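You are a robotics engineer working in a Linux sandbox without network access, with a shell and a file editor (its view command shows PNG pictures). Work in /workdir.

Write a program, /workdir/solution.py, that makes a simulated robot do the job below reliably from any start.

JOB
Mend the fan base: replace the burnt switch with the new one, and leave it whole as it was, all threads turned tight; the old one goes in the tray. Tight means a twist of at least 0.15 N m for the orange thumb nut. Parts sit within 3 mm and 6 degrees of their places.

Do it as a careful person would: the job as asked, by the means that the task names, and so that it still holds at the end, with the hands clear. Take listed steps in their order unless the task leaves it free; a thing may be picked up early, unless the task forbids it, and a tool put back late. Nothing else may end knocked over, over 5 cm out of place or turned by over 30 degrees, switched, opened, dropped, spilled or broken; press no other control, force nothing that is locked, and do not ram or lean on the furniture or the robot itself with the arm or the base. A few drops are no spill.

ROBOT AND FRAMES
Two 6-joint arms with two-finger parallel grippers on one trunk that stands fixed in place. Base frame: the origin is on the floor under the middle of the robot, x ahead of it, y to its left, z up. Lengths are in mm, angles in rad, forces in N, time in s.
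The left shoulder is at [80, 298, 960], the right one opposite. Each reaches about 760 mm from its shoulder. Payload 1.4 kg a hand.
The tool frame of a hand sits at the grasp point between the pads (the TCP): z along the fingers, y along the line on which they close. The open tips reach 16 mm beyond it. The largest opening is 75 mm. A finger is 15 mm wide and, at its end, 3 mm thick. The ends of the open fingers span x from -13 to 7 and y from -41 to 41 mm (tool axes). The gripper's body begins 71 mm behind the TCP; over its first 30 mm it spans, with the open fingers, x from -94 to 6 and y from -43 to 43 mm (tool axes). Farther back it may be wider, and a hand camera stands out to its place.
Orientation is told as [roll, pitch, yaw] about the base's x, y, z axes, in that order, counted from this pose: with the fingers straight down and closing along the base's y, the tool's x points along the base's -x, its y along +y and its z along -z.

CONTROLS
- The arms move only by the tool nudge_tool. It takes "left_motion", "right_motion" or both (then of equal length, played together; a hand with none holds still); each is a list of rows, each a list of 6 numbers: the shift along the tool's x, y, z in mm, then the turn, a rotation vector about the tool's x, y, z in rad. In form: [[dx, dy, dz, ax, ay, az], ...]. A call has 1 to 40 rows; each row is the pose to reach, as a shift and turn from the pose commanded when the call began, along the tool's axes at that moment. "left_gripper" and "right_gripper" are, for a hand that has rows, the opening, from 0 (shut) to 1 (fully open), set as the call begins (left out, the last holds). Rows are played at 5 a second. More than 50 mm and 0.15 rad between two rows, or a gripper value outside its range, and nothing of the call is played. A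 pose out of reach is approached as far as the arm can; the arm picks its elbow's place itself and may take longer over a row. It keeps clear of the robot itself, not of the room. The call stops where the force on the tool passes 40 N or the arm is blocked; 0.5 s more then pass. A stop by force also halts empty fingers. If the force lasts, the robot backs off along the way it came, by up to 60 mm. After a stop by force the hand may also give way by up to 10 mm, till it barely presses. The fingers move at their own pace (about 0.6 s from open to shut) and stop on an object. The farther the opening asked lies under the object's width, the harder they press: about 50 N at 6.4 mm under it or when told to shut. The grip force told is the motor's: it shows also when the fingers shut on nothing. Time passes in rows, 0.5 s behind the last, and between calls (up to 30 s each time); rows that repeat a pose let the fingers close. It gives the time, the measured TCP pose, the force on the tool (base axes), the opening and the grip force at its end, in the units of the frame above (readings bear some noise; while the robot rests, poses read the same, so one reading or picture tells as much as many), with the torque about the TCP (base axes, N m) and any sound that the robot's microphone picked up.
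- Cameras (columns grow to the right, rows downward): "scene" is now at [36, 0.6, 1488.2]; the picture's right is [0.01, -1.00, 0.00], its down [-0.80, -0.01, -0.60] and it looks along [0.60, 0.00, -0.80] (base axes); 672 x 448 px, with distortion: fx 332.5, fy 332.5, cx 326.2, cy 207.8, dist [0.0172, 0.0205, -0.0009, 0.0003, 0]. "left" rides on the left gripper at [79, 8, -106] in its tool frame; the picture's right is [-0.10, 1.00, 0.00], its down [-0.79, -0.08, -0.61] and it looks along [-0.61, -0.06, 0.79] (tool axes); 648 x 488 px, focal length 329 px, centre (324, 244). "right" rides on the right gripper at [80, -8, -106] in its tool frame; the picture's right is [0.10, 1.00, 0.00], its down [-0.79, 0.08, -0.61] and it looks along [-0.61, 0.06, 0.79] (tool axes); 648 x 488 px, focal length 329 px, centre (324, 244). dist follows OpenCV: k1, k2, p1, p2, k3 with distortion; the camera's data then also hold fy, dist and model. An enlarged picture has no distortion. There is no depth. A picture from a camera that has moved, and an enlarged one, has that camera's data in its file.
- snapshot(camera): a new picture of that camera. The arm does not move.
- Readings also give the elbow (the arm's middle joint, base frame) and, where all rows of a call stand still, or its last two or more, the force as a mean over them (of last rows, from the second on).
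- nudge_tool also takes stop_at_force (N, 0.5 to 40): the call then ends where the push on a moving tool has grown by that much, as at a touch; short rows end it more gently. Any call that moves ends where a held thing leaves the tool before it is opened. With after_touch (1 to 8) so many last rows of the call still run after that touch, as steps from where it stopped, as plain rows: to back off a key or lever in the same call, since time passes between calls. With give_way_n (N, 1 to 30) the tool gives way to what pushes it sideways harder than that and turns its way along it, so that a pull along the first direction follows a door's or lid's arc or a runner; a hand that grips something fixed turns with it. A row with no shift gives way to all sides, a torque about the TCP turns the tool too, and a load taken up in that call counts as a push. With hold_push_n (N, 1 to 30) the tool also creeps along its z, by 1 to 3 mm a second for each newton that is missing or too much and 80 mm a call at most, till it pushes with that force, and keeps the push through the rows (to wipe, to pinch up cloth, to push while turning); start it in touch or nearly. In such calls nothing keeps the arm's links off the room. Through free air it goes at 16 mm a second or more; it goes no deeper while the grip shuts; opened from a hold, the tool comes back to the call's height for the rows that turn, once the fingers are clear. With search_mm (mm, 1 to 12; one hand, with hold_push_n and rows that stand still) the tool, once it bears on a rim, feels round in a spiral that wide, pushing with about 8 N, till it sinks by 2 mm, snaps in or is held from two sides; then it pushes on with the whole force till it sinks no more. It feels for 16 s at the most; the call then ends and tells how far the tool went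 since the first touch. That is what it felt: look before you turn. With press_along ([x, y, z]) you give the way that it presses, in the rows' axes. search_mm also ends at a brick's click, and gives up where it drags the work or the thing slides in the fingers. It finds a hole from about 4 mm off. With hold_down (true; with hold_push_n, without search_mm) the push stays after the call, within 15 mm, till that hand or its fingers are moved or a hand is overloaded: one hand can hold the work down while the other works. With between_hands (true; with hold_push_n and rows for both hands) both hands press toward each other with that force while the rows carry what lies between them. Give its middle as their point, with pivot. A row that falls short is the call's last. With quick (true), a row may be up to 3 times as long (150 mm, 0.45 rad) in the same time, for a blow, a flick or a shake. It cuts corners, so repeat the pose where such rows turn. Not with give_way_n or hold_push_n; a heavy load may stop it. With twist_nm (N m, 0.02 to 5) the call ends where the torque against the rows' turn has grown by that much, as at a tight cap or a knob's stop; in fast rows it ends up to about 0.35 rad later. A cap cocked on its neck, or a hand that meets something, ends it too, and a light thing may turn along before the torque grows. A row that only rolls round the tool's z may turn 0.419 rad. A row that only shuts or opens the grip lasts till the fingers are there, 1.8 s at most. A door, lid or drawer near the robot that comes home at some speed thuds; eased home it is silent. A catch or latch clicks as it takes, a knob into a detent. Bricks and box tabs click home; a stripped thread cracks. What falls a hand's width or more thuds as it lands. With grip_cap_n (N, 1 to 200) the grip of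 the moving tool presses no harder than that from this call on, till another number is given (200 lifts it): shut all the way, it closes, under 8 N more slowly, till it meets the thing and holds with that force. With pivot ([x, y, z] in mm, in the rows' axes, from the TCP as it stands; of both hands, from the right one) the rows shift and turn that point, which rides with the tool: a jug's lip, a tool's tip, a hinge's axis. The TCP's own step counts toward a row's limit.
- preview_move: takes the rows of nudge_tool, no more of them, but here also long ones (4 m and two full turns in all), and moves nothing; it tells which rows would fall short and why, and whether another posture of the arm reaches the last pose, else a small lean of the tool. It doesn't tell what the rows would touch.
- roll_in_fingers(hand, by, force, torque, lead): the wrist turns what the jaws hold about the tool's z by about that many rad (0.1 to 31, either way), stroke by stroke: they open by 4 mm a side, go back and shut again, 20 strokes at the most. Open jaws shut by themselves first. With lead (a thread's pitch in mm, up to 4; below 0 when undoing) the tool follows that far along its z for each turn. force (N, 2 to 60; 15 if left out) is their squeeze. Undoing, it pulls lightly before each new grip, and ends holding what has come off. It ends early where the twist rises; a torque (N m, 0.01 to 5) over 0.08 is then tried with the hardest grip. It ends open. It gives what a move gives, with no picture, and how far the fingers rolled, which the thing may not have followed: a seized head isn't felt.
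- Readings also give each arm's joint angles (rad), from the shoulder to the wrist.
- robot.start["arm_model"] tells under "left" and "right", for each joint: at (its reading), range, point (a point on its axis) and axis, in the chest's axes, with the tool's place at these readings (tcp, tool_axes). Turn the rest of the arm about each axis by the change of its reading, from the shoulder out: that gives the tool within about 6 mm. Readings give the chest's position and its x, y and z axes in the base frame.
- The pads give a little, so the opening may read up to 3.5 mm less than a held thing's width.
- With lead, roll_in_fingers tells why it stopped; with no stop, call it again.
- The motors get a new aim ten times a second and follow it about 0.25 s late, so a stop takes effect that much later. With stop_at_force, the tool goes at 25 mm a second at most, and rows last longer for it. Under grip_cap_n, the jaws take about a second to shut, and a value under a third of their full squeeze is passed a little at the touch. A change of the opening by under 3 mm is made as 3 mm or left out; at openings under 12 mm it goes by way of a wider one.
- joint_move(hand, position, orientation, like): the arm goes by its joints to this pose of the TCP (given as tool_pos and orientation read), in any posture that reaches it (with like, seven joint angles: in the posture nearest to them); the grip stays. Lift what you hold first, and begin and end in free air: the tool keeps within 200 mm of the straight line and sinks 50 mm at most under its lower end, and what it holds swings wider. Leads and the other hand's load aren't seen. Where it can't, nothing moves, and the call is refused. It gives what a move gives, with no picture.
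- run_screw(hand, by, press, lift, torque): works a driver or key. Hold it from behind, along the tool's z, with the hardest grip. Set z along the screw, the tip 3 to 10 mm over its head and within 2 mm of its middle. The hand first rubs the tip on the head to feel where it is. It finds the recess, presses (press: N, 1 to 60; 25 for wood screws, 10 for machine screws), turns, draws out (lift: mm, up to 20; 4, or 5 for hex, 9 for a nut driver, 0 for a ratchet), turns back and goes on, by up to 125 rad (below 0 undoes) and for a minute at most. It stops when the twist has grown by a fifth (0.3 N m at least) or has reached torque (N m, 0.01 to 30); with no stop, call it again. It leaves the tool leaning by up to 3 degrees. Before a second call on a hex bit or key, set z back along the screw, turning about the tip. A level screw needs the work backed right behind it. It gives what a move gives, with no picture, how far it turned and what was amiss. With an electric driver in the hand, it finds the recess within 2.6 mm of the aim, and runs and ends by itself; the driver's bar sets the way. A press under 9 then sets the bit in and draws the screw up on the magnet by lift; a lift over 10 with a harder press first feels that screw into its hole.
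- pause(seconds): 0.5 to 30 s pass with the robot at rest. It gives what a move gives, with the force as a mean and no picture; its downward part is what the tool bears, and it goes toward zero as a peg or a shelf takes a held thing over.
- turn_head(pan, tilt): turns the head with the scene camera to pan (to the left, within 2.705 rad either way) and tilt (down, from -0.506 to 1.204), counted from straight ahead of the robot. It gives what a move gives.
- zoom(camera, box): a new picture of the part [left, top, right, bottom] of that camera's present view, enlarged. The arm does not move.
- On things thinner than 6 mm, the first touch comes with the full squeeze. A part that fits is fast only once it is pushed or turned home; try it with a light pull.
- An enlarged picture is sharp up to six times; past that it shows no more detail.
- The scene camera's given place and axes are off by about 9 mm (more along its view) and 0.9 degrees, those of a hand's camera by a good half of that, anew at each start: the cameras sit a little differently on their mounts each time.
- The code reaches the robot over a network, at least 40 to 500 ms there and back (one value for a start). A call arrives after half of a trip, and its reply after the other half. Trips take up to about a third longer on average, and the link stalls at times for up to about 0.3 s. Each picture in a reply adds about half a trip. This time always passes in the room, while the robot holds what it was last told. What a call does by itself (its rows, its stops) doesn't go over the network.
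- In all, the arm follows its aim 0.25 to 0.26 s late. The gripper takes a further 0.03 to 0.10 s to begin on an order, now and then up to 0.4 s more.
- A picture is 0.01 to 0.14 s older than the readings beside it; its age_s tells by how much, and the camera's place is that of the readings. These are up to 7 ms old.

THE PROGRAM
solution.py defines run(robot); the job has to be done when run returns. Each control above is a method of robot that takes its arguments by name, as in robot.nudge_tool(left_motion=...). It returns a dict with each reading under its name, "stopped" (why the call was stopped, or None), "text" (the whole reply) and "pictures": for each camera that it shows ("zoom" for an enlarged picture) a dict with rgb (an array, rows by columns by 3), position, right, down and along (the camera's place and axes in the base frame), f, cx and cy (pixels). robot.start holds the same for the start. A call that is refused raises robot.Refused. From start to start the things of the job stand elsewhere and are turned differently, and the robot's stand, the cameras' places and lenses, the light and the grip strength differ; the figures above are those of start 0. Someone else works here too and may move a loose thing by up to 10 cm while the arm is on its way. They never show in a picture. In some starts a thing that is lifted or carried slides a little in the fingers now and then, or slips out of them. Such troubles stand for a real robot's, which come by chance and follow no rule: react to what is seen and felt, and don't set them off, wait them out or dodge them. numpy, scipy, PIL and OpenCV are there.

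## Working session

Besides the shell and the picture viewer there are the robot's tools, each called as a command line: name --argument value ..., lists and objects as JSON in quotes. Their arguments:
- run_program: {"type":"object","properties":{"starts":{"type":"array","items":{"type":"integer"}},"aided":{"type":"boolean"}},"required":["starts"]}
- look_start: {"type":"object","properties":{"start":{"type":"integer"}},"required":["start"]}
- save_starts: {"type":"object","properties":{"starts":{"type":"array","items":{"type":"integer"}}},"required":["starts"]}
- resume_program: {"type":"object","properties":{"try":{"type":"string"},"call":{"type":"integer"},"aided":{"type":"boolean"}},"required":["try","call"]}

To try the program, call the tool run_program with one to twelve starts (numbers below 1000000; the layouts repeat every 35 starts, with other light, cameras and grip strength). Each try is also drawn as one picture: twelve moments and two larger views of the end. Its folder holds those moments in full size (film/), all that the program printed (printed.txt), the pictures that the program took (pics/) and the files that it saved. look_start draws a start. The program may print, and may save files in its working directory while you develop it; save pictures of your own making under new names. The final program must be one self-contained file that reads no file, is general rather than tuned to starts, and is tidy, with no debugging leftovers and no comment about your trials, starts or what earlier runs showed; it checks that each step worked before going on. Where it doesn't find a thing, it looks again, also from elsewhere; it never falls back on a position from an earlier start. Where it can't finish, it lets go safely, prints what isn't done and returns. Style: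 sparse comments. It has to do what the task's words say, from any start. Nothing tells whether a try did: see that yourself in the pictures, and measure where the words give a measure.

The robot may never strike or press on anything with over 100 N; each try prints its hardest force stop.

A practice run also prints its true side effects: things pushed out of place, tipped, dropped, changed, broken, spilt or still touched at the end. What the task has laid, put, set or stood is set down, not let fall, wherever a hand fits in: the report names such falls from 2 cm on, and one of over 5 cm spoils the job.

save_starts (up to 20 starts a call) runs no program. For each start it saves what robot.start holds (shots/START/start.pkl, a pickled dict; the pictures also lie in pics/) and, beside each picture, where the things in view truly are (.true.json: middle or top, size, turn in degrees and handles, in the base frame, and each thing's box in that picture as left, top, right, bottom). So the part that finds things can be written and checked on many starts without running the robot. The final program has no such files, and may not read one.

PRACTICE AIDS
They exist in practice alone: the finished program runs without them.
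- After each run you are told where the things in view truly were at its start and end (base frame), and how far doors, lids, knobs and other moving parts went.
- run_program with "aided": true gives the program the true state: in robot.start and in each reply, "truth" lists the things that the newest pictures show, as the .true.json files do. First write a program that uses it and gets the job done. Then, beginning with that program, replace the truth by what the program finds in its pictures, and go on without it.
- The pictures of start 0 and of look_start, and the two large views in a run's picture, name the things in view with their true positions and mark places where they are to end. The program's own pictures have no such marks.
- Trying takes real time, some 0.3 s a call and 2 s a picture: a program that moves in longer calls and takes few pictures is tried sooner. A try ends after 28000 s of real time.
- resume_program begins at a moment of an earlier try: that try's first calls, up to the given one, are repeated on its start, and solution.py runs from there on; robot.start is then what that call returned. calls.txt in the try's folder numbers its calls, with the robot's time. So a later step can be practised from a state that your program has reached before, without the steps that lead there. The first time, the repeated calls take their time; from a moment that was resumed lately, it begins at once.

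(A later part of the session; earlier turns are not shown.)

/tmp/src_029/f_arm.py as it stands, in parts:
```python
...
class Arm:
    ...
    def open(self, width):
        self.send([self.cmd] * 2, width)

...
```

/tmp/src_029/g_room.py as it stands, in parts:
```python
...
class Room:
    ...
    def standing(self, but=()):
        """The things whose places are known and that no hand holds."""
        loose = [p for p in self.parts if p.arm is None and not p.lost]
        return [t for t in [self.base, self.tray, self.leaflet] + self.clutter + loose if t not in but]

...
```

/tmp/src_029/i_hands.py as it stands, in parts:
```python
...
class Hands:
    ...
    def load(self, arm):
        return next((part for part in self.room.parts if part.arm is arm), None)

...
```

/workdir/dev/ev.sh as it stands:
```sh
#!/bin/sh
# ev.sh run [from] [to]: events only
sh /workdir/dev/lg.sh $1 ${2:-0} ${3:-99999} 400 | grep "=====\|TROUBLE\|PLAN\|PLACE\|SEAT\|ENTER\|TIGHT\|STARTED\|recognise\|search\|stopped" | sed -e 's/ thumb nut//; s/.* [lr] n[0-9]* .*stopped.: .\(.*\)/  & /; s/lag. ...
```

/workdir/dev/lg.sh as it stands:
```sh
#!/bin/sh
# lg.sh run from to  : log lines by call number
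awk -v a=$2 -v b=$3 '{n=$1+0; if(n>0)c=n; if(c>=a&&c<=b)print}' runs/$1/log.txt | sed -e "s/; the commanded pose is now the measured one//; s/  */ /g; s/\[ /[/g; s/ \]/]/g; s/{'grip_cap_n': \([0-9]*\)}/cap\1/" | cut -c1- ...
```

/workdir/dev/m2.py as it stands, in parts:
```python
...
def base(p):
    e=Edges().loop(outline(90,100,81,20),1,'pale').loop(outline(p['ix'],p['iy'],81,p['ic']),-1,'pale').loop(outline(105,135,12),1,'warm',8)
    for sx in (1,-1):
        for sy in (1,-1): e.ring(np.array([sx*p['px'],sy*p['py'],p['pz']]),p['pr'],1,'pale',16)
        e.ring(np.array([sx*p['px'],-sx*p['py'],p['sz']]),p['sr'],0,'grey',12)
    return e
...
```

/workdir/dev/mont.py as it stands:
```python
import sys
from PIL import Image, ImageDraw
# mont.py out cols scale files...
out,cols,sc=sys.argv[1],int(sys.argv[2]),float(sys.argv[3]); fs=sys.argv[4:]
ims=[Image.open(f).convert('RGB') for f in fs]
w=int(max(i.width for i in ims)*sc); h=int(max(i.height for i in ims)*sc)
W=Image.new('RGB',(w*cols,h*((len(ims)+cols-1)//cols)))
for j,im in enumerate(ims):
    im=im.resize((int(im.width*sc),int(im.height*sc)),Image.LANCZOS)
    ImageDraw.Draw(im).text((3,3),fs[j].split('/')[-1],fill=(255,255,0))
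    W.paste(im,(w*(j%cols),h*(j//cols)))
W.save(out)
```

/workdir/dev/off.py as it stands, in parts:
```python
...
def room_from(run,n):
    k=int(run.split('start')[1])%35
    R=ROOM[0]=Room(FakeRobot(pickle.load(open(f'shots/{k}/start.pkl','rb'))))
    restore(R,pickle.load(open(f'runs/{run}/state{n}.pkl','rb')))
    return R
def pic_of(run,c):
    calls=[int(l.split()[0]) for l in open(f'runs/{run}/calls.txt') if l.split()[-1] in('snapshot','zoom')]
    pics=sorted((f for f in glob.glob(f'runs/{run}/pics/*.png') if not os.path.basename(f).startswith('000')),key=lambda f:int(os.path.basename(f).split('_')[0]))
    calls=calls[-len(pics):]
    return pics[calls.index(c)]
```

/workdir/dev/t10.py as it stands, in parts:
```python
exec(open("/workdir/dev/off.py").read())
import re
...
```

```bash
cd /workdir; sh dev/lg.sh 029_start35 925 984 175 | grep -v "likeness\|hole"; sh dev/lg.sh 029_start35 728 736 200
```

```text
 925 1837 l n10 g0 [54. -60.8 97.6] lag [2.5 0. -0.5] [-0.5 -0.4 2.6] F [-3.3 0.9 -0.2] M [-0.09 0.21 0.07] w 24.8 {'grip_cap_n': 25, 'twist_nm': 0.15} 
 926 1840 l n11 g40 [50.4 -68. 99.8] lag [1.6 -1.4 1.9] [-0.7 -0.6 -0.7] F [-3.6 2. -1.2] M [0. 0. -0.04] w 39.9 
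 927 1844 l n10 g0 [53.2 -61.4 98.] lag [1.9 -0.1 0.1] [-0.3 -0.3 2.2] F [-4. 0.9 -0.3] M [-0.07 0.14 0.14] w 24.8 {'grip_cap_n': 25, 'twist_nm': 0.15} 
 928 1848 l n11 g40 [50.2 -67.9 99.2] lag [1.5 -1. 1.3] [-0.4 -0.7 -0.8] F [-4.5 2.6 0.2] M [-0.06 -0.02 -0.02] w 39.6 
 929 1850 l n10 g0 [50.1 -67.4 98.8] lag [0.1 -6.4 0.8] [-0.6 -0.7 49.5] F [-3.5 2. -3.] M [0.03 0.02 -0.26] w 24.8 {'grip_cap_n': 25, 'twist_nm': 0.15} {'stopped': 'stopped i
 931 1854 l n5 g40 [50.7 -68.1 101.5] lag [2.1 -0.8 3.3] [-0.4 -0.4 -0.9] F [-4.2 2.8 0.] M [0.01 -0.02 0.] w 39.6 
 932 1855 l n2 g0 [50.5 -69.2 101.3] lag [1.9 -1.9 3.1] [-0.6 -0.4 -0.5] F [0.8 -0.3 3.9] M [-0.11 0.02 -0.04] w 24.8 cap45 
 933 1856 l n1 [51.3 -67.6 101.] lag [3.2 -0.3 4.] [-0.7 -1. 1.9] F [-0.6 -0.8 4.3] M [0.03 0.01 0.27] w 24.8 
 934 1857 l n1 [51.3 -67.4 100.8] lag [3.2 -0.4 3.8] [-0.6 -0.8 2.8] F [0.7 -1.1 6.1] M [-0.09 -0.03 0.33] w 24.8 
 935 1858 l n1 [51.6 -66.8 100.8] lag [3.5 -0.1 3.7] [-0.7 -1.1 2.7] F [2. -1.6 6.4] M [-0.01 0. 0.28] w 24.8 
 936 1859 l n1 [51.9 -66.7 100.7] lag [3.8 -0.3 3.6] [-0.4 -0.9 2.5] F [2.3 -2. 4.7] M [-0.04 0. 0.24] w 24.8 
 937 1860 l n1 [52.2 -66.5 100.6] lag [3.9 -0.4 3.6] [-0.3 -0.9 2.3] F [2.7 -1.3 6.2] M [-0.04 -0.04 0.21] w 24.4 
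 938 1861 l n1 [52.3 -66.3 100.7] lag [4. -0.5 3.7] [-0.7 -1.2 2.7] F [2.4 -1. 5.6] M [-0.02 0. 0.29] w 24.4 
 939 1862 l n1 [52.4 -66.1 100.8] lag [4. -0.6 3.7] [-0.7 -1.1 3.1] F [2.8 -0.7 4.4] M [-0.03 0. 0.39] w 24.1 
 940 1864 l n1 [52.5 -66.1 100.7] lag [4. -0.9 3.6] [-0.7 -0.9 3.2] F [-0.1 -0.4 2.9] M [0.02 0.02 0.44] w 24.1 
 941 1865 l n2 g40 [49.4 -66.5 97.2] lag [0.9 -0.9 0.1] [-0.4 -0.3 -1.3] F [-1. 0.2 0.2] M [-0.05 -0.04 -0.01] w 39.3 
 941 TIGHT -0.24722222222223142
 942 1867 l n4 [48.2 -65.4 111.7] lag [0.6 0.2 -4.9] [-0.1 -0.2 0.2] F [0.5 -0.2 -0.8] M [0.02 -0.04 0.] w 39.3 
 943 sight fan base 0.88 52 change [-0.7 -0.8 -1.] [0.05 0.1 -0.08]
 944 sight far thumb nut 0.59 19 change [0.1 0.7 -0.2] [-0.54 0.34 0.55]
 945 sight fan base 0.9 53 change [0.1 -0.2 -0.2] [0.02 -0.02 0.]
 945 TROUBLE the far thumb nut is not where it was
 946 1870 l n2 g49 [47.8 -66.6 111.2] lag [0.8 -0.1 -4.2] [-0. -0.2 0.2] F [0.4 -0.1 -1.2] M [-0.01 -0.04 -0.03] w 49.2 
 947 1871 l n1 [48.2 -67.1 115.4] lag [1.2 -0.6 -5.] [-0. -0.3 0.1] F [0. 0. -0.9] M [-0.02 -0.01 0.02] w 49.2 
 948 1872 l n1 [47.8 -66.6 119.1] lag [0.8 -0.1 -4.3] [-0. -0.3 0.1] F [-0.8 -0.5 -0.5] M [0.03 0.03 -0.03] w 49.2 
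 949 1874 l n3 [47.9 -66.7 135.9] lag [2. -1.1 -0.6] [-0.2 -0.2 -0.4] F [0.5 0.3 0.] M [0. 0. -0.01] w 49.2 
 950 sight fan base 0.74 109 change [0.4 0.4 0.] [0.02 -0.03 0.04]
 951 recognise far thumb nut -0.07 0.24 
 952 1884 l n37 [-274.7 353.2 290.3] lag [0.1 0.6 -0.9] [0.5 -0.3 0.7] F [-1.4 -1.3 -1.7] M [0.02 0.02 0.05] w 49.2 
 955 recognise far thumb nut 0.83 1.0 [50.7 -70.3 88.1] tilt 2.3 yaw -146.3 TRUE [56. -68. 88.] t0 err [-5.5 -2.2 7.2]
 956 1896 l n37 g40 [50.7 -61.7 121.6] lag [-2.2 1.3 -2.1] [0.7 0.9 0.8] F [4.6 -0.9 1.2] M [0.05 0. 0.] w 39.3 
 957 sight fan base 0.73 68 change [0.1 0.1 0.4] [0.01 0.12 0.03]
 958 1900 l n9 [52.3 -69.4 126.5] lag [2.1 -1.6 2.8] [-0.5 -0.7 -0.9] F [-2. 0.6 -0.1] M [-0.02 -0.01 -0.02] w 39.3 
 959 sight fan base 0.76 105 change [0.2 0.3 0.9] [-0.11 -0.1 -0.03]
 960 1901 l n2 [48.5 -67.6 120.8] lag [-1.6 0.2 1.4] [-0.2 0.1 -0.6] F [-2.9 2.1 -0.5] M [0. -0.02 -0.05] w 39.3 
 961 1902 l n1 [48.2 -66.5 114.4] lag [-3. 1.5 1.] [0. 0.7 -0.5] F [-4.5 1.9 -0.3] M [0.02 0.05 -0.01] w 39.3 
 962 1904 l n1 [50.4 -67.8 108.6] lag [-2.2 1.1 2.1] [-0.1 0.4 -0.5] F [-1.5 -0.5 0.5] M [0.01 0.04 -0.06] w 39.3 
 963 1905 l n1 [50.6 -68.6 102.] lag [-1.7 0.3 2.4] [-0.1 0.4 -0.6] F [0.1 0.1 1.1] M [0.03 0.04 -0.01] w 39.3 
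 964 1907 l n9 g0 [51.9 -67.1 98.4] lag [-2.1 -3.7 -1.1] [-0. 0.1 41.4] F [-2.6 1.2 1.9] M [0. -0.05 -0.12] w 24.8 {'grip_cap_n': 25, 'twist_nm': 0.15} {'stopped': 'stopped in
 966 1911 l n5 g40 [54.1 -70.3 103.] lag [1.7 -1.5 3.3] [-0.6 -0.4 -1.1] F [-2.2 2. 0.8] M [-0.03 -0.02 -0.04] w 39.6 
 967 1912 l n2 [51.2 -68.2 105.7] lag [1.2 -0.8 -2.] [-0.4 0. -0.8] F [5.3 -1.8 -1.8] M [0. -0.03 -0.06] w 39.6 
 968 1913 l n1 [47.9 -67.4 101.3] lag [-1.4 -0.2 -3.3] [-0. 0.7 -0.8] F [4. -1. -0.5] M [-0.02 -0.03 -0.07] w 39.6 
 969 1914 l n1 [47.7 -66.4 101.2] lag [-3.1 1. -4.5] [0.2 1. -1.] F [-0.2 -0.1 -0.5] M [0. 0.03 -0.01] w 39.6 
 970 1915 l n1 [51. -68.1 104.9] lag [-1.4 0.3 0.1] [-0.2 0.4 -0.7] F [-2.9 1.7 -0.2] M [0. 0.07 -0.04] w 39.6 
 971 1916 l n1 [50.7 -67.7 104.3] lag [-1.1 0.5 2.1] [-0.1 0.4 -0.6] F [0.8 0.1 0.] M [-0.01 0.08 -0.03] w 39.6 
 972 1918 l n1 [50. -68. 102.8] lag [-1.4 0.3 2.7] [-0.1 0.5 -0.7] F [2. -0.1 1.4] M [0. 0.05 -0.03] w 39.6 
 973 1919 l n2 g0 [50.1 -68.5 102.] lag [-1.3 -0.2 1.9] [-0.3 0.5 -0.6] F [-0.4 0.6 1.4] M [-0.06 0.06 -0.03] w 24.8 cap45 
 974 1920 l n1 [50.5 -68.1 101.7] lag [-0.9 -0.2 2.7] [-0.3 0.3 2.2] F [1. -1.7 7.1] M [-0.04 0.02 0.29] w 24.8 
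 975 1921 l n1 [51.3 -66.4 101.4] lag [-0.1 1.2 2.4] [-0.1 0. 2.7] F [-3.2 0.1 3.1] M [0. 0.03 0.29] w 24.8 
 976 1922 l n1 [52. -66.4 101.4] lag [0.5 0.9 2.4] [-0.2 -0. 2.2] F [0.8 -0.5 6.7] M [-0.08 0.01 0.21] w 24.8 
 977 1923 l n1 [52.5 -66.2 101.4] lag [0.9 0.7 2.4] [-0.2 -0.4 2.1] F [1.8 -1.7 6.4] M [-0.03 0.02 0.21] w 24.4 
 978 1924 l n1 [52.9 -66.1 101.3] lag [1.3 0.5 2.3] [-0.6 -0.1 2.6] F [0.3 -0.2 5.] M [-0.06 0.09 0.32] w 24.1 
 979 1926 l n1 [53. -66.3 101.3] lag [1.3 0. 2.2] [-0.7 -0.4 3.5] F [2. -1.2 5.9] M [-0.03 0.02 0.44] w 24.1 
 980 1928 l n2 g40 [53.2 -66.1 101.9] lag [1.5 0.5 2.8] [-0.7 -0.5 0.5] F [0.3 0.2 -0.4] M [0.01 0.02 0.01] w 39.3 {'left hand out of reach, approached as far as the arm can':
 981 TROUBLE the left arm: out of reach
 982 1930 l n2 g49 [53.3 -66.1 101.9] lag [0.1 0. 0.] [0. 0. 0.] F [-0.1 -0.3 -0.2] M [0. -0.02 -0.03] w 49.2 
 983 1931 l n1 [54.8 -66.6 104.4] lag [1.6 -0.5 -2.5] [-0.1 -0.3 0.] F [-1.3 0.6 -1.2] M [-0.05 -0.03 0.] w 49.2 
 984 1932 l n1 [54.1 -66.4 105.9] lag [0.9 -0.3 -4.] [-0. -0.1 -0.] F [-0.2 -0.7 -2.2] M [0.04 -0.03 0.01] w 49.2 
 728 1414 l n7 g40 [-57.4 64.2 100.1] lag [1.2 -1.5 1.3] [-0.5 -0.1 -0.8] F [-2.1 2. 0.3] M [-0.02 0.03 0.02] w 39.6 
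 729 1415 l n2 g0 [-57.5 64.5 100.1] lag [1.1 -1.2 1.3] [-0.5 -0.2 -0.4] F [-0.3 0.2 1.5] M [-0.13 -0.05 -0.08] w 24.4 cap45 
 730 1416 l n1 [-57.8 64.4 100.1] lag [1.6 -1. 1.3] [-0.4 -0.9 1.8] F [3.2 -1.6 4.6] M [0.04 0.27 0.32] w 24.4 
 731 1418 l n1 [-57.6 65.8 100.] lag [2.1 0.2 1.2] [-0.4 -1. 2.9] F [1.3 -2.3 3.9] M [0.04 -0.01 0.39] w 24.4 
 732 1419 l n1 [-57.6 66.1 99.9] lag [2.2 0.4 1.1] [-0.4 -1.2 3.1] F [1.6 -0.9 3.9] M [-0.06 -0.03 0.43] w 24.4 
 733 1421 l n2 g40 [-57.5 65.8 100.] lag [2.1 0.2 1.2] [-0.3 -1.2 -0.2] F [-0.1 0.1 -0.4] M [0. 0.05 0.02] w 39.3 {'left hand out of reach, approached as far as the arm can': "row 1 (row 1: the arm ca
 734 TROUBLE the left arm: out of reach
 735 1423 l n2 g49 [-57.5 65.8 99.9] lag [0. 0. -0.1] [0. 0. 0.] F [0.3 -0. 0.2] M [-0.02 0. 0.02] w 49.2 
 736 1424 l n1 [-56.8 65.6 102.] lag [0.7 -0.2 -3.] [0. 0. 0.] F [-0.5 0.2 -1.4] M [-0.01 -0.07 0.01] w 49.2 
```

```bash
cd /workdir; cat src/b_kin.py
```

```text
# ---------------------------------------------------------------- the robot's build

SIDE = {'left': 1., 'right': -1.}
FINGERS_DOWN = np.diag([-1., 1., -1.])
# The elbow is kept bent: nearly straight, it does not follow well and spoils the force readings.
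Q_LOW = np.array([-1.9, -1.47, 0.6, -1.47, 0.2, -2.])
Q_HIGH = np.array([1.9, 2., 2.9, 1.48, 2.94, 2.])
Q_REST = np.array([-0.8, 0.05, 1.55, 1.35, np.pi / 2, 0.])
UPPER_ARM, FOREARM, FOREARM_ANGLE, WRIST = 264., np.hypot(245, 60), np.arctan2(60, 245), 74.
WRIST_TO_TCP = np.array([44., 0., 166.3])
TOLD_MOUNT = {'left': pose(rot([-0.4962, -0.5473, 1.6021]), [79.47, 7.77, -105.6]),
              'right': pose(rot([-0.5332, -0.4836, 1.4159]), [79.47, -7.77, -105.6])}


def shoulder(hand):
    return np.array([60., 300. * SIDE[hand], 960.])


def tool_axes(yaw, lean=0.):
    """Fingers down and turned by yaw, with their tips leaning ahead by lean."""
    return rz(yaw) @ ry(-lean) @ FINGERS_DOWN


def arm_points(hand, q):
    """For one set of joint angles or many: the tool's pose, and the places of the elbow and the two wrist joints."""
    s, (turn, lift, elbow, bend, tip, roll) = SIDE[hand], q.T
    pitch = lift + elbow + bend - np.pi / 2
    rises = np.array([np.pi / 2 - lift, np.pi / 2 - lift - elbow + FOREARM_ANGLE, -pitch]).T
    out, up = (np.cumsum(f(rises) * [UPPER_ARM, FOREARM, WRIST], -1).T for f in (np.cos, np.sin))
    joints = shoulder(hand) + np.stack([(out + 20) * np.cos(turn), (out + 20) * np.sin(-s * turn), up], -1)
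    R = Rotation.from_euler('ZYX', np.array([-s * turn, pitch - np.pi / 2, s * (tip - np.pi / 2)]).T)
    T = np.zeros(q.shape[:-1] + (4, 4)) + np.eye(4)
    T[..., :3, :3] = (R * Rotation.from_rotvec(np.multiply.outer(s * roll, UP))).as_matrix() @ FINGERS_DOWN
    T[..., :3, 3] = joints[2] + T[..., :3, :3] @ WRIST_TO_TCP
    return T, joints


def forward(hand, q):
    return arm_points(hand, q)[0]


def solve_arm(hand, T, least_bend=0.):
    """The joint angles for one tool pose or many; out of reach, the elbow has its least bend."""
    s, R = SIDE[hand], T[..., :3, :3]
    w = T[..., :3, 3] - R @ WRIST_TO_TCP - shoulder(hand)
    azimuth = np.arctan2(w[..., 1], w[..., 0])
    c, n = np.cos(azimuth)[..., None], np.sin(azimuth)[..., None]
    ahead, aside, up = c * R[..., 0, :] + n * R[..., 1, :], c * R[..., 1, :] - n * R[..., 0, :], R[..., 2, :]
    pitch = np.arctan2(-up[..., 2], ahead[..., 2])
    x, z = np.hypot(w[..., 0], w[..., 1]) - 20. - WRIST * np.cos(pitch), w[..., 2] + WRIST * np.sin(pitch)
    bend = np.arccos(np.clip((x * x + z * z - UPPER_ARM ** 2 - FOREARM ** 2) / (2 * UPPER_ARM * FOREARM), -1, np.cos(least_bend)))
    lift = np.pi / 2 - np.arctan2(z, x) - np.arctan2(FOREARM * np.sin(bend), UPPER_ARM + FOREARM * np.cos(bend))
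    elbow = bend + FOREARM_ANGLE
    hinge = -np.sin(pitch)[..., None] * ahead - np.cos(pitch)[..., None] * up
    return np.stack([-s * azimuth, lift, elbow, pitch - lift - elbow + np.pi / 2,
                     np.pi / 2 + s * np.arcsin(np.clip(aside[..., 2], -1, 1)), s * np.arctan2(hinge[..., 1], hinge[..., 0])], -1)


def leaned(hand, T, angle):
    """One tool pose or many, turned about the TCP so that the tips lean farther from the shoulder."""
    out = (T[..., :3, 3] - T[..., :3, :3] @ WRIST_TO_TCP - shoulder(hand)) * [1, 1, 0]
    axis = np.cross(out, UP) / np.linalg.norm(out, axis=-1, keepdims=True)
    T = T.copy()
    T[..., :3, :3] = Rotation.from_rotvec(axis * angle).as_matrix() @ T[..., :3, :3]
    return T


def eased(hand, T):
    """The tool pose, with a little more lean where the elbow or the wrist's hinge is at its end."""
    for angle in np.arange(0, 8, 0.25) * DEG:
        q = solve_arm(hand, leaned(hand, T, angle))
        if q[2] > Q_LOW[2] and q[3] < Q_HIGH[3]:
            return leaned(hand, T, angle)
    return T


def jacobian(hand, q):
    """The tool's motion, in its own axes, for each joint's."""
    back = inv(forward(hand, q))
    return np.array([untwist(back @ T) / 1e-4 for T in forward(hand, q + 1e-4 * np.eye(6))]).T


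# z, the back edge's x, and the thickness
FINGER_PROFILE = [(16., -4.5, 3.), (-10., -30., 7.5), (-34., -55., 17.), (-49., -92., 25.), (-66., -94., 25.)]


def finger_piece(a, b, side):
    return Solid([(x, side * y, z) for z, back, thick in (a, b) for x in (back, 6.5) for y in (0, thick)])


def finger_skin():
    z = np.r_[16:-10:-4, -10:-66:-6]
    heights, backs, thicknesses = np.transpose(FINGER_PROFILE[::-1])
    return np.concatenate([np.c_[x, y, z] for x in (np.interp(z, heights, backs), 6.5 + 0 * z)
                           for y in (np.interp(z, heights, thicknesses), 0 * z)])


FINGER = {side: [finger_piece(a, b, side) for a, b in zip(FINGER_PROFILE, FINGER_PROFILE[1:])] for side in (1, -1)}
FINGER_SKIN = finger_skin()
PALM = [block(50, 45, -101, -62, (-44, 0)), post(32, -170, -101, (-44, 0))]
PALM_SKIN = np.concatenate([s.skin(24) for s in PALM + [block(50, 8, -128, -112, (30, 0))]])
CAMERA_SKIN = block(15, 11, -17, 1).skin(16)


def hand_solids(width):
    return PALM + [s.at(shift(y=side * width / 2)) for side in (1, -1) for s in FINGER[side]]


def hand_skin(hand, width):
    finger = FINGER_SKIN + [0, width / 2, 0]
    return np.concatenate([finger, finger * [1, -1, 1], PALM_SKIN, apply(TOLD_MOUNT[hand], CAMERA_SKIN)])


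def arm_solids(hand, T):
    elbow, hinge, wrist = arm_points(hand, solve_arm(hand, T))[1]
    return [rod(shoulder(hand), elbow, 55), rod(elbow, hinge, 50), rod(hinge, wrist, 45)] + placed(hand_solids(75), T)


SHELF = block(165, 430, 500, 850)
TRUNK = [SHELF, post(50, 850, 1450)] + [post(58, 850, 990, shoulder(hand)[:2]) for hand in SIDE]
```

```bash
cd /workdir; grep -h "out of reach, app" runs/02[3-9]*/log.txt | sed -e 's/.*out of reach, approached/approached/' | cut -c1-330 | sort | uniq -c | sort -rn | head -12; grep -c "out of reach, app" runs/02[3-9]*/log.txt | grep -v ":0"
```

```text
      4 approached as far as the arm can': "row 1 (row 1: the arm can't take that pose from this posture; short by 0.0 mm and 0.052 rad)"}
      1 approached as far as the arm can': 'row 1 (row 1: joint 4 at its end (1 is at the shoulder); short by 7.0 mm and 0.017 rad)'}
      1 approached as far as the arm can': 'row 1 (row 1: joint 4 at its end (1 is at the shoulder); short by 6.0 mm and 0.0 rad)'}
      1 approached as far as the arm can': "row 4 (row 4: the arm can't take that pose from this posture; short by 8.0 mm and 0.017 rad)", 'stops so far': '4, the hardest at 41 N', 'stopped in row 4 (left hand)': 'the force on the tool passed its limit at 40 N (the readings are from after the stop); the commanded pose is now the measure
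      1 approached as far as the arm can': "row 25 (row 25: the arm would meet the robot's body; short by 20.0 mm and 0.0 rad)"}
      1 approached as far as the arm can': "row 19 (row 19: the arm would meet the robot's body; short by 23.0 mm and 0.0 rad)"}
      1 approached as far as the arm can': "row 16 (row 16: the arm would meet the robot's body; short by 13.0 mm and 0.0 rad)"}
      1 approached as far as the arm can': "row 13 (row 13: the arm would meet the robot's body; short by 12.0 mm and 0.0 rad)"}
      1 approached as far as the arm can': "row 10 (row 10: the arm would meet the robot's body; short by 21.0 mm and 0.0 rad)"}
      1 approached as far as the arm can': "row 10 (row 10: the arm would meet the robot's body; short by 14.0 mm and 0.0 rad)"}
      1 approached as far as the arm can': "row 1 (row 1: the arm can't take that pose from this posture; short by 0.0 mm and 0.122 rad)"}
runs/023_start10/log.txt:2
runs/023_start3/log.txt:2
runs/023_start5/log.txt:5
runs/029_start35/log.txt:4
runs/029_start40/log.txt:1
```

```bash
cd /workdir; R=runs/029_start35/ov; python dev/mont.py /tmp/a.png 3 0.7 $R/0943_sight.jpg $R/0944_sight.jpg $R/1084_sight.jpg; sh dev/ev.sh 029_start50 | awk '/===== 6/{f=1} /===== 7/{exit} f'; sh dev/ev.sh 029_start40 | awk '/===== 0/{f=1} /===== 7/{exit} f' | cut -c1-150
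```

```text
===== 6 fit the new switch
 272 PLAN new switch from [-166. -11.4 8.2] tilt 90.0 yaw 141.8 left width 23.3 37.3 roll 0 lean 0 cost 14.69 stops
   286 717 l n1 [-159.3 -9.3 41.1] ST 'stopped in row 1 (left hand): the force on the tool passed its limit at 46 N (the read
 287 TROUBLE the left arm: stopped in row 1 (left hand): the force on the tool passed its limit at 46 N (the readings are fro
 292 PLAN new switch from [-166.5 -11.5 8.2] tilt 90.0 yaw 141.8 right width 23.3 37.3 roll 0 lean 0 cost 15.3 stops
 299 recognise new switch 0.61 0.14 
 299 TROUBLE the new switch is not where it was
 306 recognise new switch 0.59 0.71 [-164.2 -13.6 4.6] tilt 89.6 yaw 141.8 TRUE [-169. -5. 8.] t90 err [2.9 -1.2 -3.4]
 306 PLAN new switch from [-165.7 -12.9 8.2] tilt 90.0 yaw 141.9 left width 23.3 37.3 roll 0 lean 0 cost 16.19 stops
   327 810 l n1 [-158.3 -10.6 41.5] ST 'stopped in row 1 (left hand): the force on the tool passed its limit at 48 N (the rea
 328 TROUBLE the left arm: stopped in row 1 (left hand): the force on the tool passed its limit at 48 N (the readings are fro
 333 PLAN new switch from [-168. -11.3 8.2] tilt 90.0 yaw 141.8 left width 34.0 42.0 roll 0 lean 45 cost 16.31 stops
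 353 PLACE new switch [-61.1 188.2 7.1] tilt 7.5 yaw 14.3 False
 370 PLAN new switch from [-60.6 188.7 7.1] tilt 0.0 yaw 14.9 left width 16.0 30.0 roll 0 lean 10 cost 0.19 
 389 PLACE new switch [0. -4. 39.] tilt 0.0 yaw -90.0 True
 422 ENTER new switch [-0.1 -3.7 39.] tilt 0.3 yaw -90.0 -0.015125832375701975
 431 SEAT new switch [0.1 -3.7 39.1] tilt 1.1 yaw -89.8
===== 0 find the parts
 7 search leaflet 0.96 [252.8 3.6 -0.2] tilt 0.0 yaw 7.2
 7 search tray 0.74 [29.7 -245.8 -0.1] tilt 0.0 yaw 96.5
 10 recognise new switch 0.73 0.75 [-43.7 -250. 3.4] tilt 90.2 yaw -101.9 TRUE [-50.9 -256. 8.] t90 err [1.5 0.9 -4.7]
 15 recognise new switch 0.75 0.79 [-53.2 -248.2 1.7] tilt 6.6 yaw -101.7 TRUE [-50.9 -256. 8.] t90 err [-3.6 1.3 -2.4]
===== 1 take off the near
 103 PLACE near [-142.1 134.9 -0.5] tilt 0.0 yaw 90.9 True
===== 2 take off the far
 186 PLACE far [134.2 -177.8 -0.5] tilt 0.0 yaw -14.1 True
===== 3 take off the cover
 203 PLAN cover from [0. 0. 80.] tilt 0.0 yaw 0.0 right width 37 59 roll 0 lean 0 cost 2.88 
 222 PLACE cover [272.3 -334.1 4.] tilt 0.0 yaw -104.1 True
===== 4 take out the battery
 239 PLAN battery from [0. 0. 63.] tilt 0.0 yaw 0.0 right width 24 46 roll 0 lean 0 cost 2.76 
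 262 PLACE battery [-174.5 32.6 3.] tilt 0.0 yaw 0.9 True
===== 5 put the burnt switch in the tray
 283 PLAN burnt switch from [0. -4. 39.] tilt 0.0 yaw -90.0 right width 16.0 30.0 roll 0 lean 5 cost 0.27 
 301 PLACE burnt switch [34.5 -249.6 11.1] tilt 0.0 yaw 141.5 True
===== 6 fit the new switch
 319 PLAN new switch from [-53.2 -248.7 7.1] tilt 0.0 yaw -101.7 right width 16.0 30.0 roll 0 lean -15 cost 3.86 
 324 recognise new switch 0.67 0.74 [-47.1 -251. 8.8] tilt 89.8 yaw -101.7 TRUE [-50.9 -256. 8.] t90 err [-1.9 -0.1 0.8]
 324 PLAN new switch from [-47. -250.9 8.2] tilt 90.0 yaw -101.5 right width 23.3 31.299999999999997 roll 0 lean -10 cost 16.
 335 recognise new switch 0.59 0.05 
 336 recognise new switch 0.73 0.34 [-231.9 -49.3 34.1] tilt 159.0 yaw -75.2 TRUE [-50.9 -256. 8.] t90 err [-182.7 210.4 19.7
 336 PLAN new switch from [-231.9 -49.3 34.1] tilt 159.0 yaw -75.2 right width 34.0 48.0 roll 20 lean 43 cost 20.36 stops
 340 TROUBLE the new switch is not where it was
 351 recognise new switch 0.76 0.75 [-44. -249.4 2.8] tilt 90.3 yaw -101.8 TRUE [-50.9 -256. 8.] t90 err [1.2 1.5 -5.2]
 354 recognise new switch 0.77 0.77 [-53.3 -248.1 1.] tilt 6.3 yaw -101.6 TRUE [-50.9 -256. 8.] t90 err [-3.7 1.5 -3.1]
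 354 PLAN new switch from [-53.3 -248.6 7.1] tilt 0.0 yaw -101.6 right width 16.0 30.0 roll 0 lean -15 cost 3.98 
 356 TROUBLE the right arm: out of reach
 360 PLAN new switch from [-53.3 -248.6 7.1] tilt 0.0 yaw -101.6 right width 16.0 30.0 roll 0 lean -15 cost 5.48 
 365 recognise new switch 0.65 0.93 [-45. -250.1 6.7] tilt 93.2 yaw -102.5 TRUE [-50.9 -256. 8.] t90 err [0.1 0.9 -1.5]
 365 PLAN new switch from [-45.1 -250.4 8.2] tilt 90.0 yaw -102.7 right width 23.3 31.299999999999997 roll 0 lean -15 cost 18
 384 PLACE new switch [128.5 -354.6 8.2] tilt 90.0 yaw 150.9 False
 401 PLAN new switch from [129. -354.9 8.2] tilt 90.0 yaw 151.8 right width 34.0 48.0 roll 0 lean -30 cost 5.69 stops
 423 PLACE new switch [152.5 -258.7 7.1] tilt 5.0 yaw 165.9 False
 441 PLAN new switch from [154.6 -254.3 7.1] tilt 0.0 yaw 167.8 right width 16.0 30.0 roll 0 lean 10 cost 0.21 
 460 PLACE new switch [0. -4. 39.] tilt 0.0 yaw -90.0 True
 475 ENTER new switch [0.1 -3.7 39.6] tilt 0.5 yaw -90.5 0.5983328265014052
 485 SEAT new switch [0.1 -4.3 38.8] tilt 2.0 yaw -90.3
```

View /tmp/a.png

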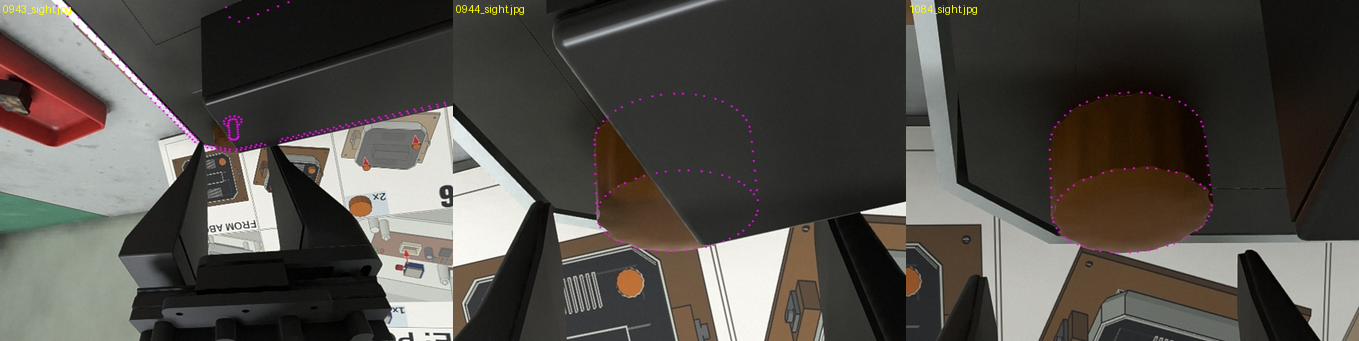

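```bash
cd /workdir; sh dev/lg.sh 029_start50 273 288 150 | grep -v "likeness"; sh dev/lg.sh 029_start50 322 328 150; grep -n "^286\|^285\|^284" runs/029_start50/calls.txt | cut -c1-300; ls runs/029_start50/pics | tr '\n' ' ' | grep -o "[23][0-9][0-9]_[a-z]*.png" | tr '\n' ' '; cat dev/off.py
```

```text
 273 696 r n29 [-125.9 -615.9 299.9] lag [1.7 -0.2 1.5] [-0.1 -0.5 0.8] F [-1.6 1.4 -1.] M [-0.01 -0.02 0.04] w 30.1 
 274 704 l n33 g37 [-162.5 -9.8 59.7] lag [-2.4 0.5 1.4] [0.1 0.2 0.7] F [-0.1 -0.2 0.7] M [0.02 0. 0.04] w 38.9 
 275 sight fan base 0.84 77 change [1.2 -2.8 -0.3] [-0.36 -0.57 -0.27]
 276 sight new switch 0.74 110 change [-0.2 0.6 0.2] [-0.08 -0.03 0.25]
 277 707 l n2 [-161.9 -11. 47.] lag [-1.9 -0.3 1.7] [0.2 0.1 0.6] F [-0.4 -0.3 1.2] M [0.02 0.04 0.01] w 38.9 
 278 708 l n1 [-160.9 -10.4 43.8] lag [-2.4 0.1 1.4] [0.2 0.2 0.7] F [-1.5 0.4 1.7] M [0.05 -0.01 -0.03] w 38.9 
 279 709 l n1 [-160.4 -10.5 41.] lag [-2.6 0.3 2.6] [0.3 0.3 0.7] F [-1.6 -0.3 7.9] M [-0.08 -0.5 0.] w 38.9 
 280 710 l n1 [-160.4 -9.6 40.4] lag [-2.9 1.3 6.3] [0.6 0.2 0.7] F [-6.8 -0.6 21.7] M [-0.25 -1.83 -0.06] w 38.3 
 281 712 l n1 [-160.8 -8.6 39.4] lag [-3.7 3.1 8.2] [1.2 0.5 0.7] F [-8.4 -0.9 27.1] M [-0.32 -2.34 -0.1] w 38.3 
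 282 713 l n1 [-160.9 -8.4 38.5] lag [-4.5 4.8 9.3] [2. 0.6 1.] F [-7.1 -0.2 28.3] M [-0.32 -2.41 -0.09] w 38.3 
 283 sight fan base 0.69 35 change [1.9 -1. 1.9] [-0.16 -0.37 -0.08]
 284 sight new switch 0.66 97 change [1.3 -1.3 1.9] [-0.24 -0.15 -0.27]
 285 716 l n2 [-161.1 -7.7 37.5] lag [-4.7 6.8 9.8] [2.7 0.5 0.8] F [-9.1 -0.8 31.6] M [-0.35 -2.71 -0.16] w 38.3 
 286 717 l n1 [-159.3 -9.3 41.1] lag [-3.3 7. 17.7] [3.2 -0.1 0.7] F [-5.5 -1.3 15.5] M [-0.2 -1.4 -0.13] w 38.5 {'stopped': 'stopped in row 1 (left h
 287 TROUBLE the left arm: stopped in row 1 (left hand): the force on the tool passed its limit at 46 N (the readings are from after the stop)
 288 720 l n2 g49 [-162. -12.8 43.] lag [-2.6 -3.5 1.8] [-0.6 0.6 -0.3] F [-4.2 -2.4 6.9] M [0.07 -0.69 -0.23] w 48.2 {'stops so far': '1, the hardest
 322 804 l n1 [-161.5 -8.9 37.4] lag [1.7 9.6 10.1] [3.5 -1.3 0.4] F [-5.1 2.6 29.3] M [-0.47 -2.37 0.08] w 37.3 {'stops so far': '1, the hardest at 4
 323 806 l n1 [-161.4 -8.5 36.9] lag [0.9 11.3 10.2] [4.2 -1.4 0.7] F [-6.6 0.8 30.5] M [-0.32 -2.49 -0.02] w 37.3 {'stops so far': '1, the hardest at
 324 sight fan base 0.14 6 change [-1.2 0.7 -0.9] [0.15 0.17 -0.04]
 325 sight new switch 0.62 92 change [2.8 -1.9 2.2] [-0.27 -0.2 -0.35]
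 325 likeness 0.6
 326 808 l n2 [-161.5 -8.6 38.2] lag [1.7 12.1 11.8] [4.4 -1.4 0.7] F [-5.8 2.7 33.8] M [-0.5 -2.63 0.12] w 37.3 {'stops so far': '1, the hardest at 4
 327 810 l n1 [-158.3 -10.6 41.5] lag [5.2 11.2 19.4] [4.3 -2.6 0.9] F [-2.8 -0.4 16.6] M [-0.09 -1.29 -0.12] w 37.1 {'stopped': 'stopped in row 1 (le
 328 TROUBLE the left arm: stopped in row 1 (left hand): the force on the tool passed its limit at 48 N (the readings are from after the stop)
284:284 714.0 s zoom
285:285 715.8 s nudge_tool
286:286 717.1 s nudge_tool
209_zoom.png 211_left.png 212_zoom.png 228_left.png 229_zoom.png 231_left.png 238_left.png 252_zoom.png 254_left.png 255_zoom.png 273_left.png 274_zoom.png 277_right.png 279_right.png 285_right.png 297_zoom.png 299_right.png 300_zoom.png 301_right.png 315_right.png 316_zoom.png 319_left.png 320_zoom.png 328_left.png 329_zoom.png 341_right.png 342_zoom.png 343_right.png 345_zoom.png 351_right.png 352_zoom.png 356_left.png 357_zoom.png 371_left.png 372_zoom.png 382_left.png 383_zoom.png 389_left.png 390_zoom.png exec(open('/workdir/dev/mock.py').read().split("if __name"+"__")[0])
def room_from(run,n):
    k=int(run.split('start')[1])%35
    R=ROOM[0]=Room(FakeRobot(pickle.load(open(f'shots/{k}/start.pkl','rb'))))
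    restore(R,pickle.load(open(f'runs/{run}/state{n}.pkl','rb')))
    return R
def pic_of(run,c):
    calls=[int(l.split()[0]) for l in open(f'runs/{run}/calls.txt') if l.split()[-1] in('snapshot','zoom')]
    pics=sorted((f for f in glob.glob(f'runs/{run}/pics/*.png') if not os.path.basename(f).startswith('000')),key=lambda f:int(os.path.basename(f).split('_')[0]))
    calls=calls[-len(pics):]
    return pics[calls.index(c)]
```

```bash
cd /workdir; cat > /tmp/q.py <<'F'
exec(open('/workdir/dev/off.py').read())
import json
for c in (275,283): 
    p=pic_of('029_start50',c); print(p)
R=room_from('029_start50',6)
d=json.load(open(p.replace('.png','.json'))); print(d)
print(R.base.pose, [ (t.name,t.middle) for t in R.standing()])
F
python /tmp/q.py; ls runs/029_start50/film
```

```text
runs/029_start50/pics/319_left.png
runs/029_start50/pics/328_left.png
{'position': [170.6, 147.8, 890.1], 'right': [0.7035, 0.7105, 0.0168], 'down': [0.5862, -0.5935, 0.5515], 'along': [0.4019, -0.3781, -0.834], 'f': 328.6, 'cx': 324.0, 'cy': 244.0, 'age_s': 0.032}
[[  1.    -0.01   0.   389.12]
 [  0.01   1.     0.   111.51]
 [  0.     0.     1.   727.74]
 [  0.     0.     0.     1.  ]] [('fan base', array([389.12, 111.51, 772.09])), ('tray', array([ 374.73, -169.33,  741.74])), ('leaflet', array([696.92,  35.14, 860.24])), ('obstacle', array([ 282.3 , -130.  ,  733.49])), ('obstacle', array([ 529.  , -655.  ,  777.74])), ('near thumb nut', array([476.67, 298.93, 734.39])), ('far thumb nut', array([557.03, 299.57, 734.39])), ('cover', array([410.71, 414.73, 750.24])), ('battery', array([347.5 , 570.05, 755.34])), ('burnt switch', array([ 375.13, -168.14,  743.29])), ('new switch', array([221.2 , 105.59, 735.94]))]
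00_0s.png
01_36s.png
02_91s.png
03_180s.png
04_307s.png
05_494s.png
06_713s.png
07_877s.png
08_1080s.png
09_1401s.png
10_1731s.png
11_2107s.png
```

```bash
cd /workdir; R=runs/029_start50; python dev/mont.py /tmp/a.png 3 0.8 $R/pics/319_left.png $R/pics/328_left.png $R/film/06_713s.png
```

```text
(no output)
```

View /tmp/a.png

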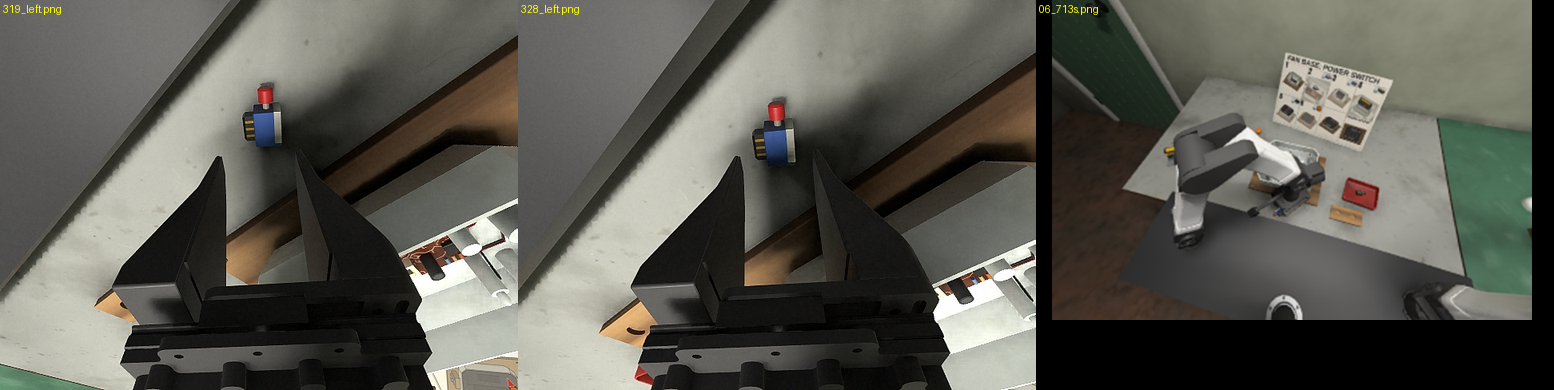

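```bash
cd /workdir; R=runs/029_start40/ov; ls $R | grep rec; python dev/mont.py /tmp/a.png 3 0.7 $R/0010_rec.jpg $R/0015_rec.jpg $R/0324_rec.jpg $R/0336_rec.jpg $R/0354_rec.jpg $R/0365_rec.jpg; sh dev/lg.sh 029_start40 319 340 170 | grep -v " n[0-9]"
```

```text
0010_rec.jpg
0015_rec.jpg
0324_rec.jpg
0336_rec.jpg
0351_rec.jpg
0354_rec.jpg
0365_rec.jpg
 319 sight burnt switch 0.86 114 change [-0.2 -0.1 0.2] [0.77 -0.67 -0.27]
 319 likeness 0.47
CHECKPOINT 6 call 319
===== 6 fit the new switch
 319 PLAN new switch from [-53.2 -248.7 7.1] tilt 0.0 yaw -101.7 right width 16.0 30.0 roll 0 lean -15 cost 3.86 
 321 sight fan base 0.0 0 change [0. 0. 0.] [0. 0. 0.]
 322 sight new switch 0.44 56 change [1.3 -1. 2.5] [-0.03 -0.12 -0.97]
 322 likeness 0.29
 323 sight fan base 0.0 0 change [0. 0. 0.] [0. -0. -0.]
 324 recognise new switch 0.67 0.74 [-47.1 -251. 8.8] tilt 89.8 yaw -101.7 TRUE [-50.9 -256. 8.] t90 err [-1.9 -0.1 0.8]
 324 PLAN new switch from [-47. -250.9 8.2] tilt 90.0 yaw -101.5 right width 23.3 31.299999999999997 roll 0 lean -10 cost 16.7 stops
 326 sight fan base 0.0 0 change [0. 0. 0.] [-0. 0. -0.]
 327 sight new switch 0.6 89 change [-0.6 -0.2 0.5] [0.27 -0.29 0.22]
 327 likeness 0.54
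 332 sight fan base 0.0 0 change [0. 0. 0.] [-0. 0. -0.]
 333 sight new switch 0.45 67 change [0.1 -0.2 -0.4] [0.14 -0.13 -0.29]
 333 likeness 0.12
 334 sight fan base 0.0 0 change [0. 0. 0.] [0. 0. 0.]
 335 recognise new switch 0.59 0.05 
 336 recognise new switch 0.73 0.34 [-231.9 -49.3 34.1] tilt 159.0 yaw -75.2 TRUE [-50.9 -256. 8.] t90 err [-182.7 210.4 19.7]
 336 PLAN new switch from [-231.9 -49.3 34.1] tilt 159.0 yaw -75.2 right width 34.0 48.0 roll 20 lean 43 cost 20.36 stops
 338 sight fan base 0.0 0 change [-0. 0. -0.] [-0. 0. -0.]
 339 sight new switch 0.17 25 change [-3.1 2.8 2.5] [-3.73 0. -1.07]
 340 sight fan base 0.0 0 change [0. -0. -0.] [0. -0. 0.]
 340 TROUBLE the new switch is not where it was
```

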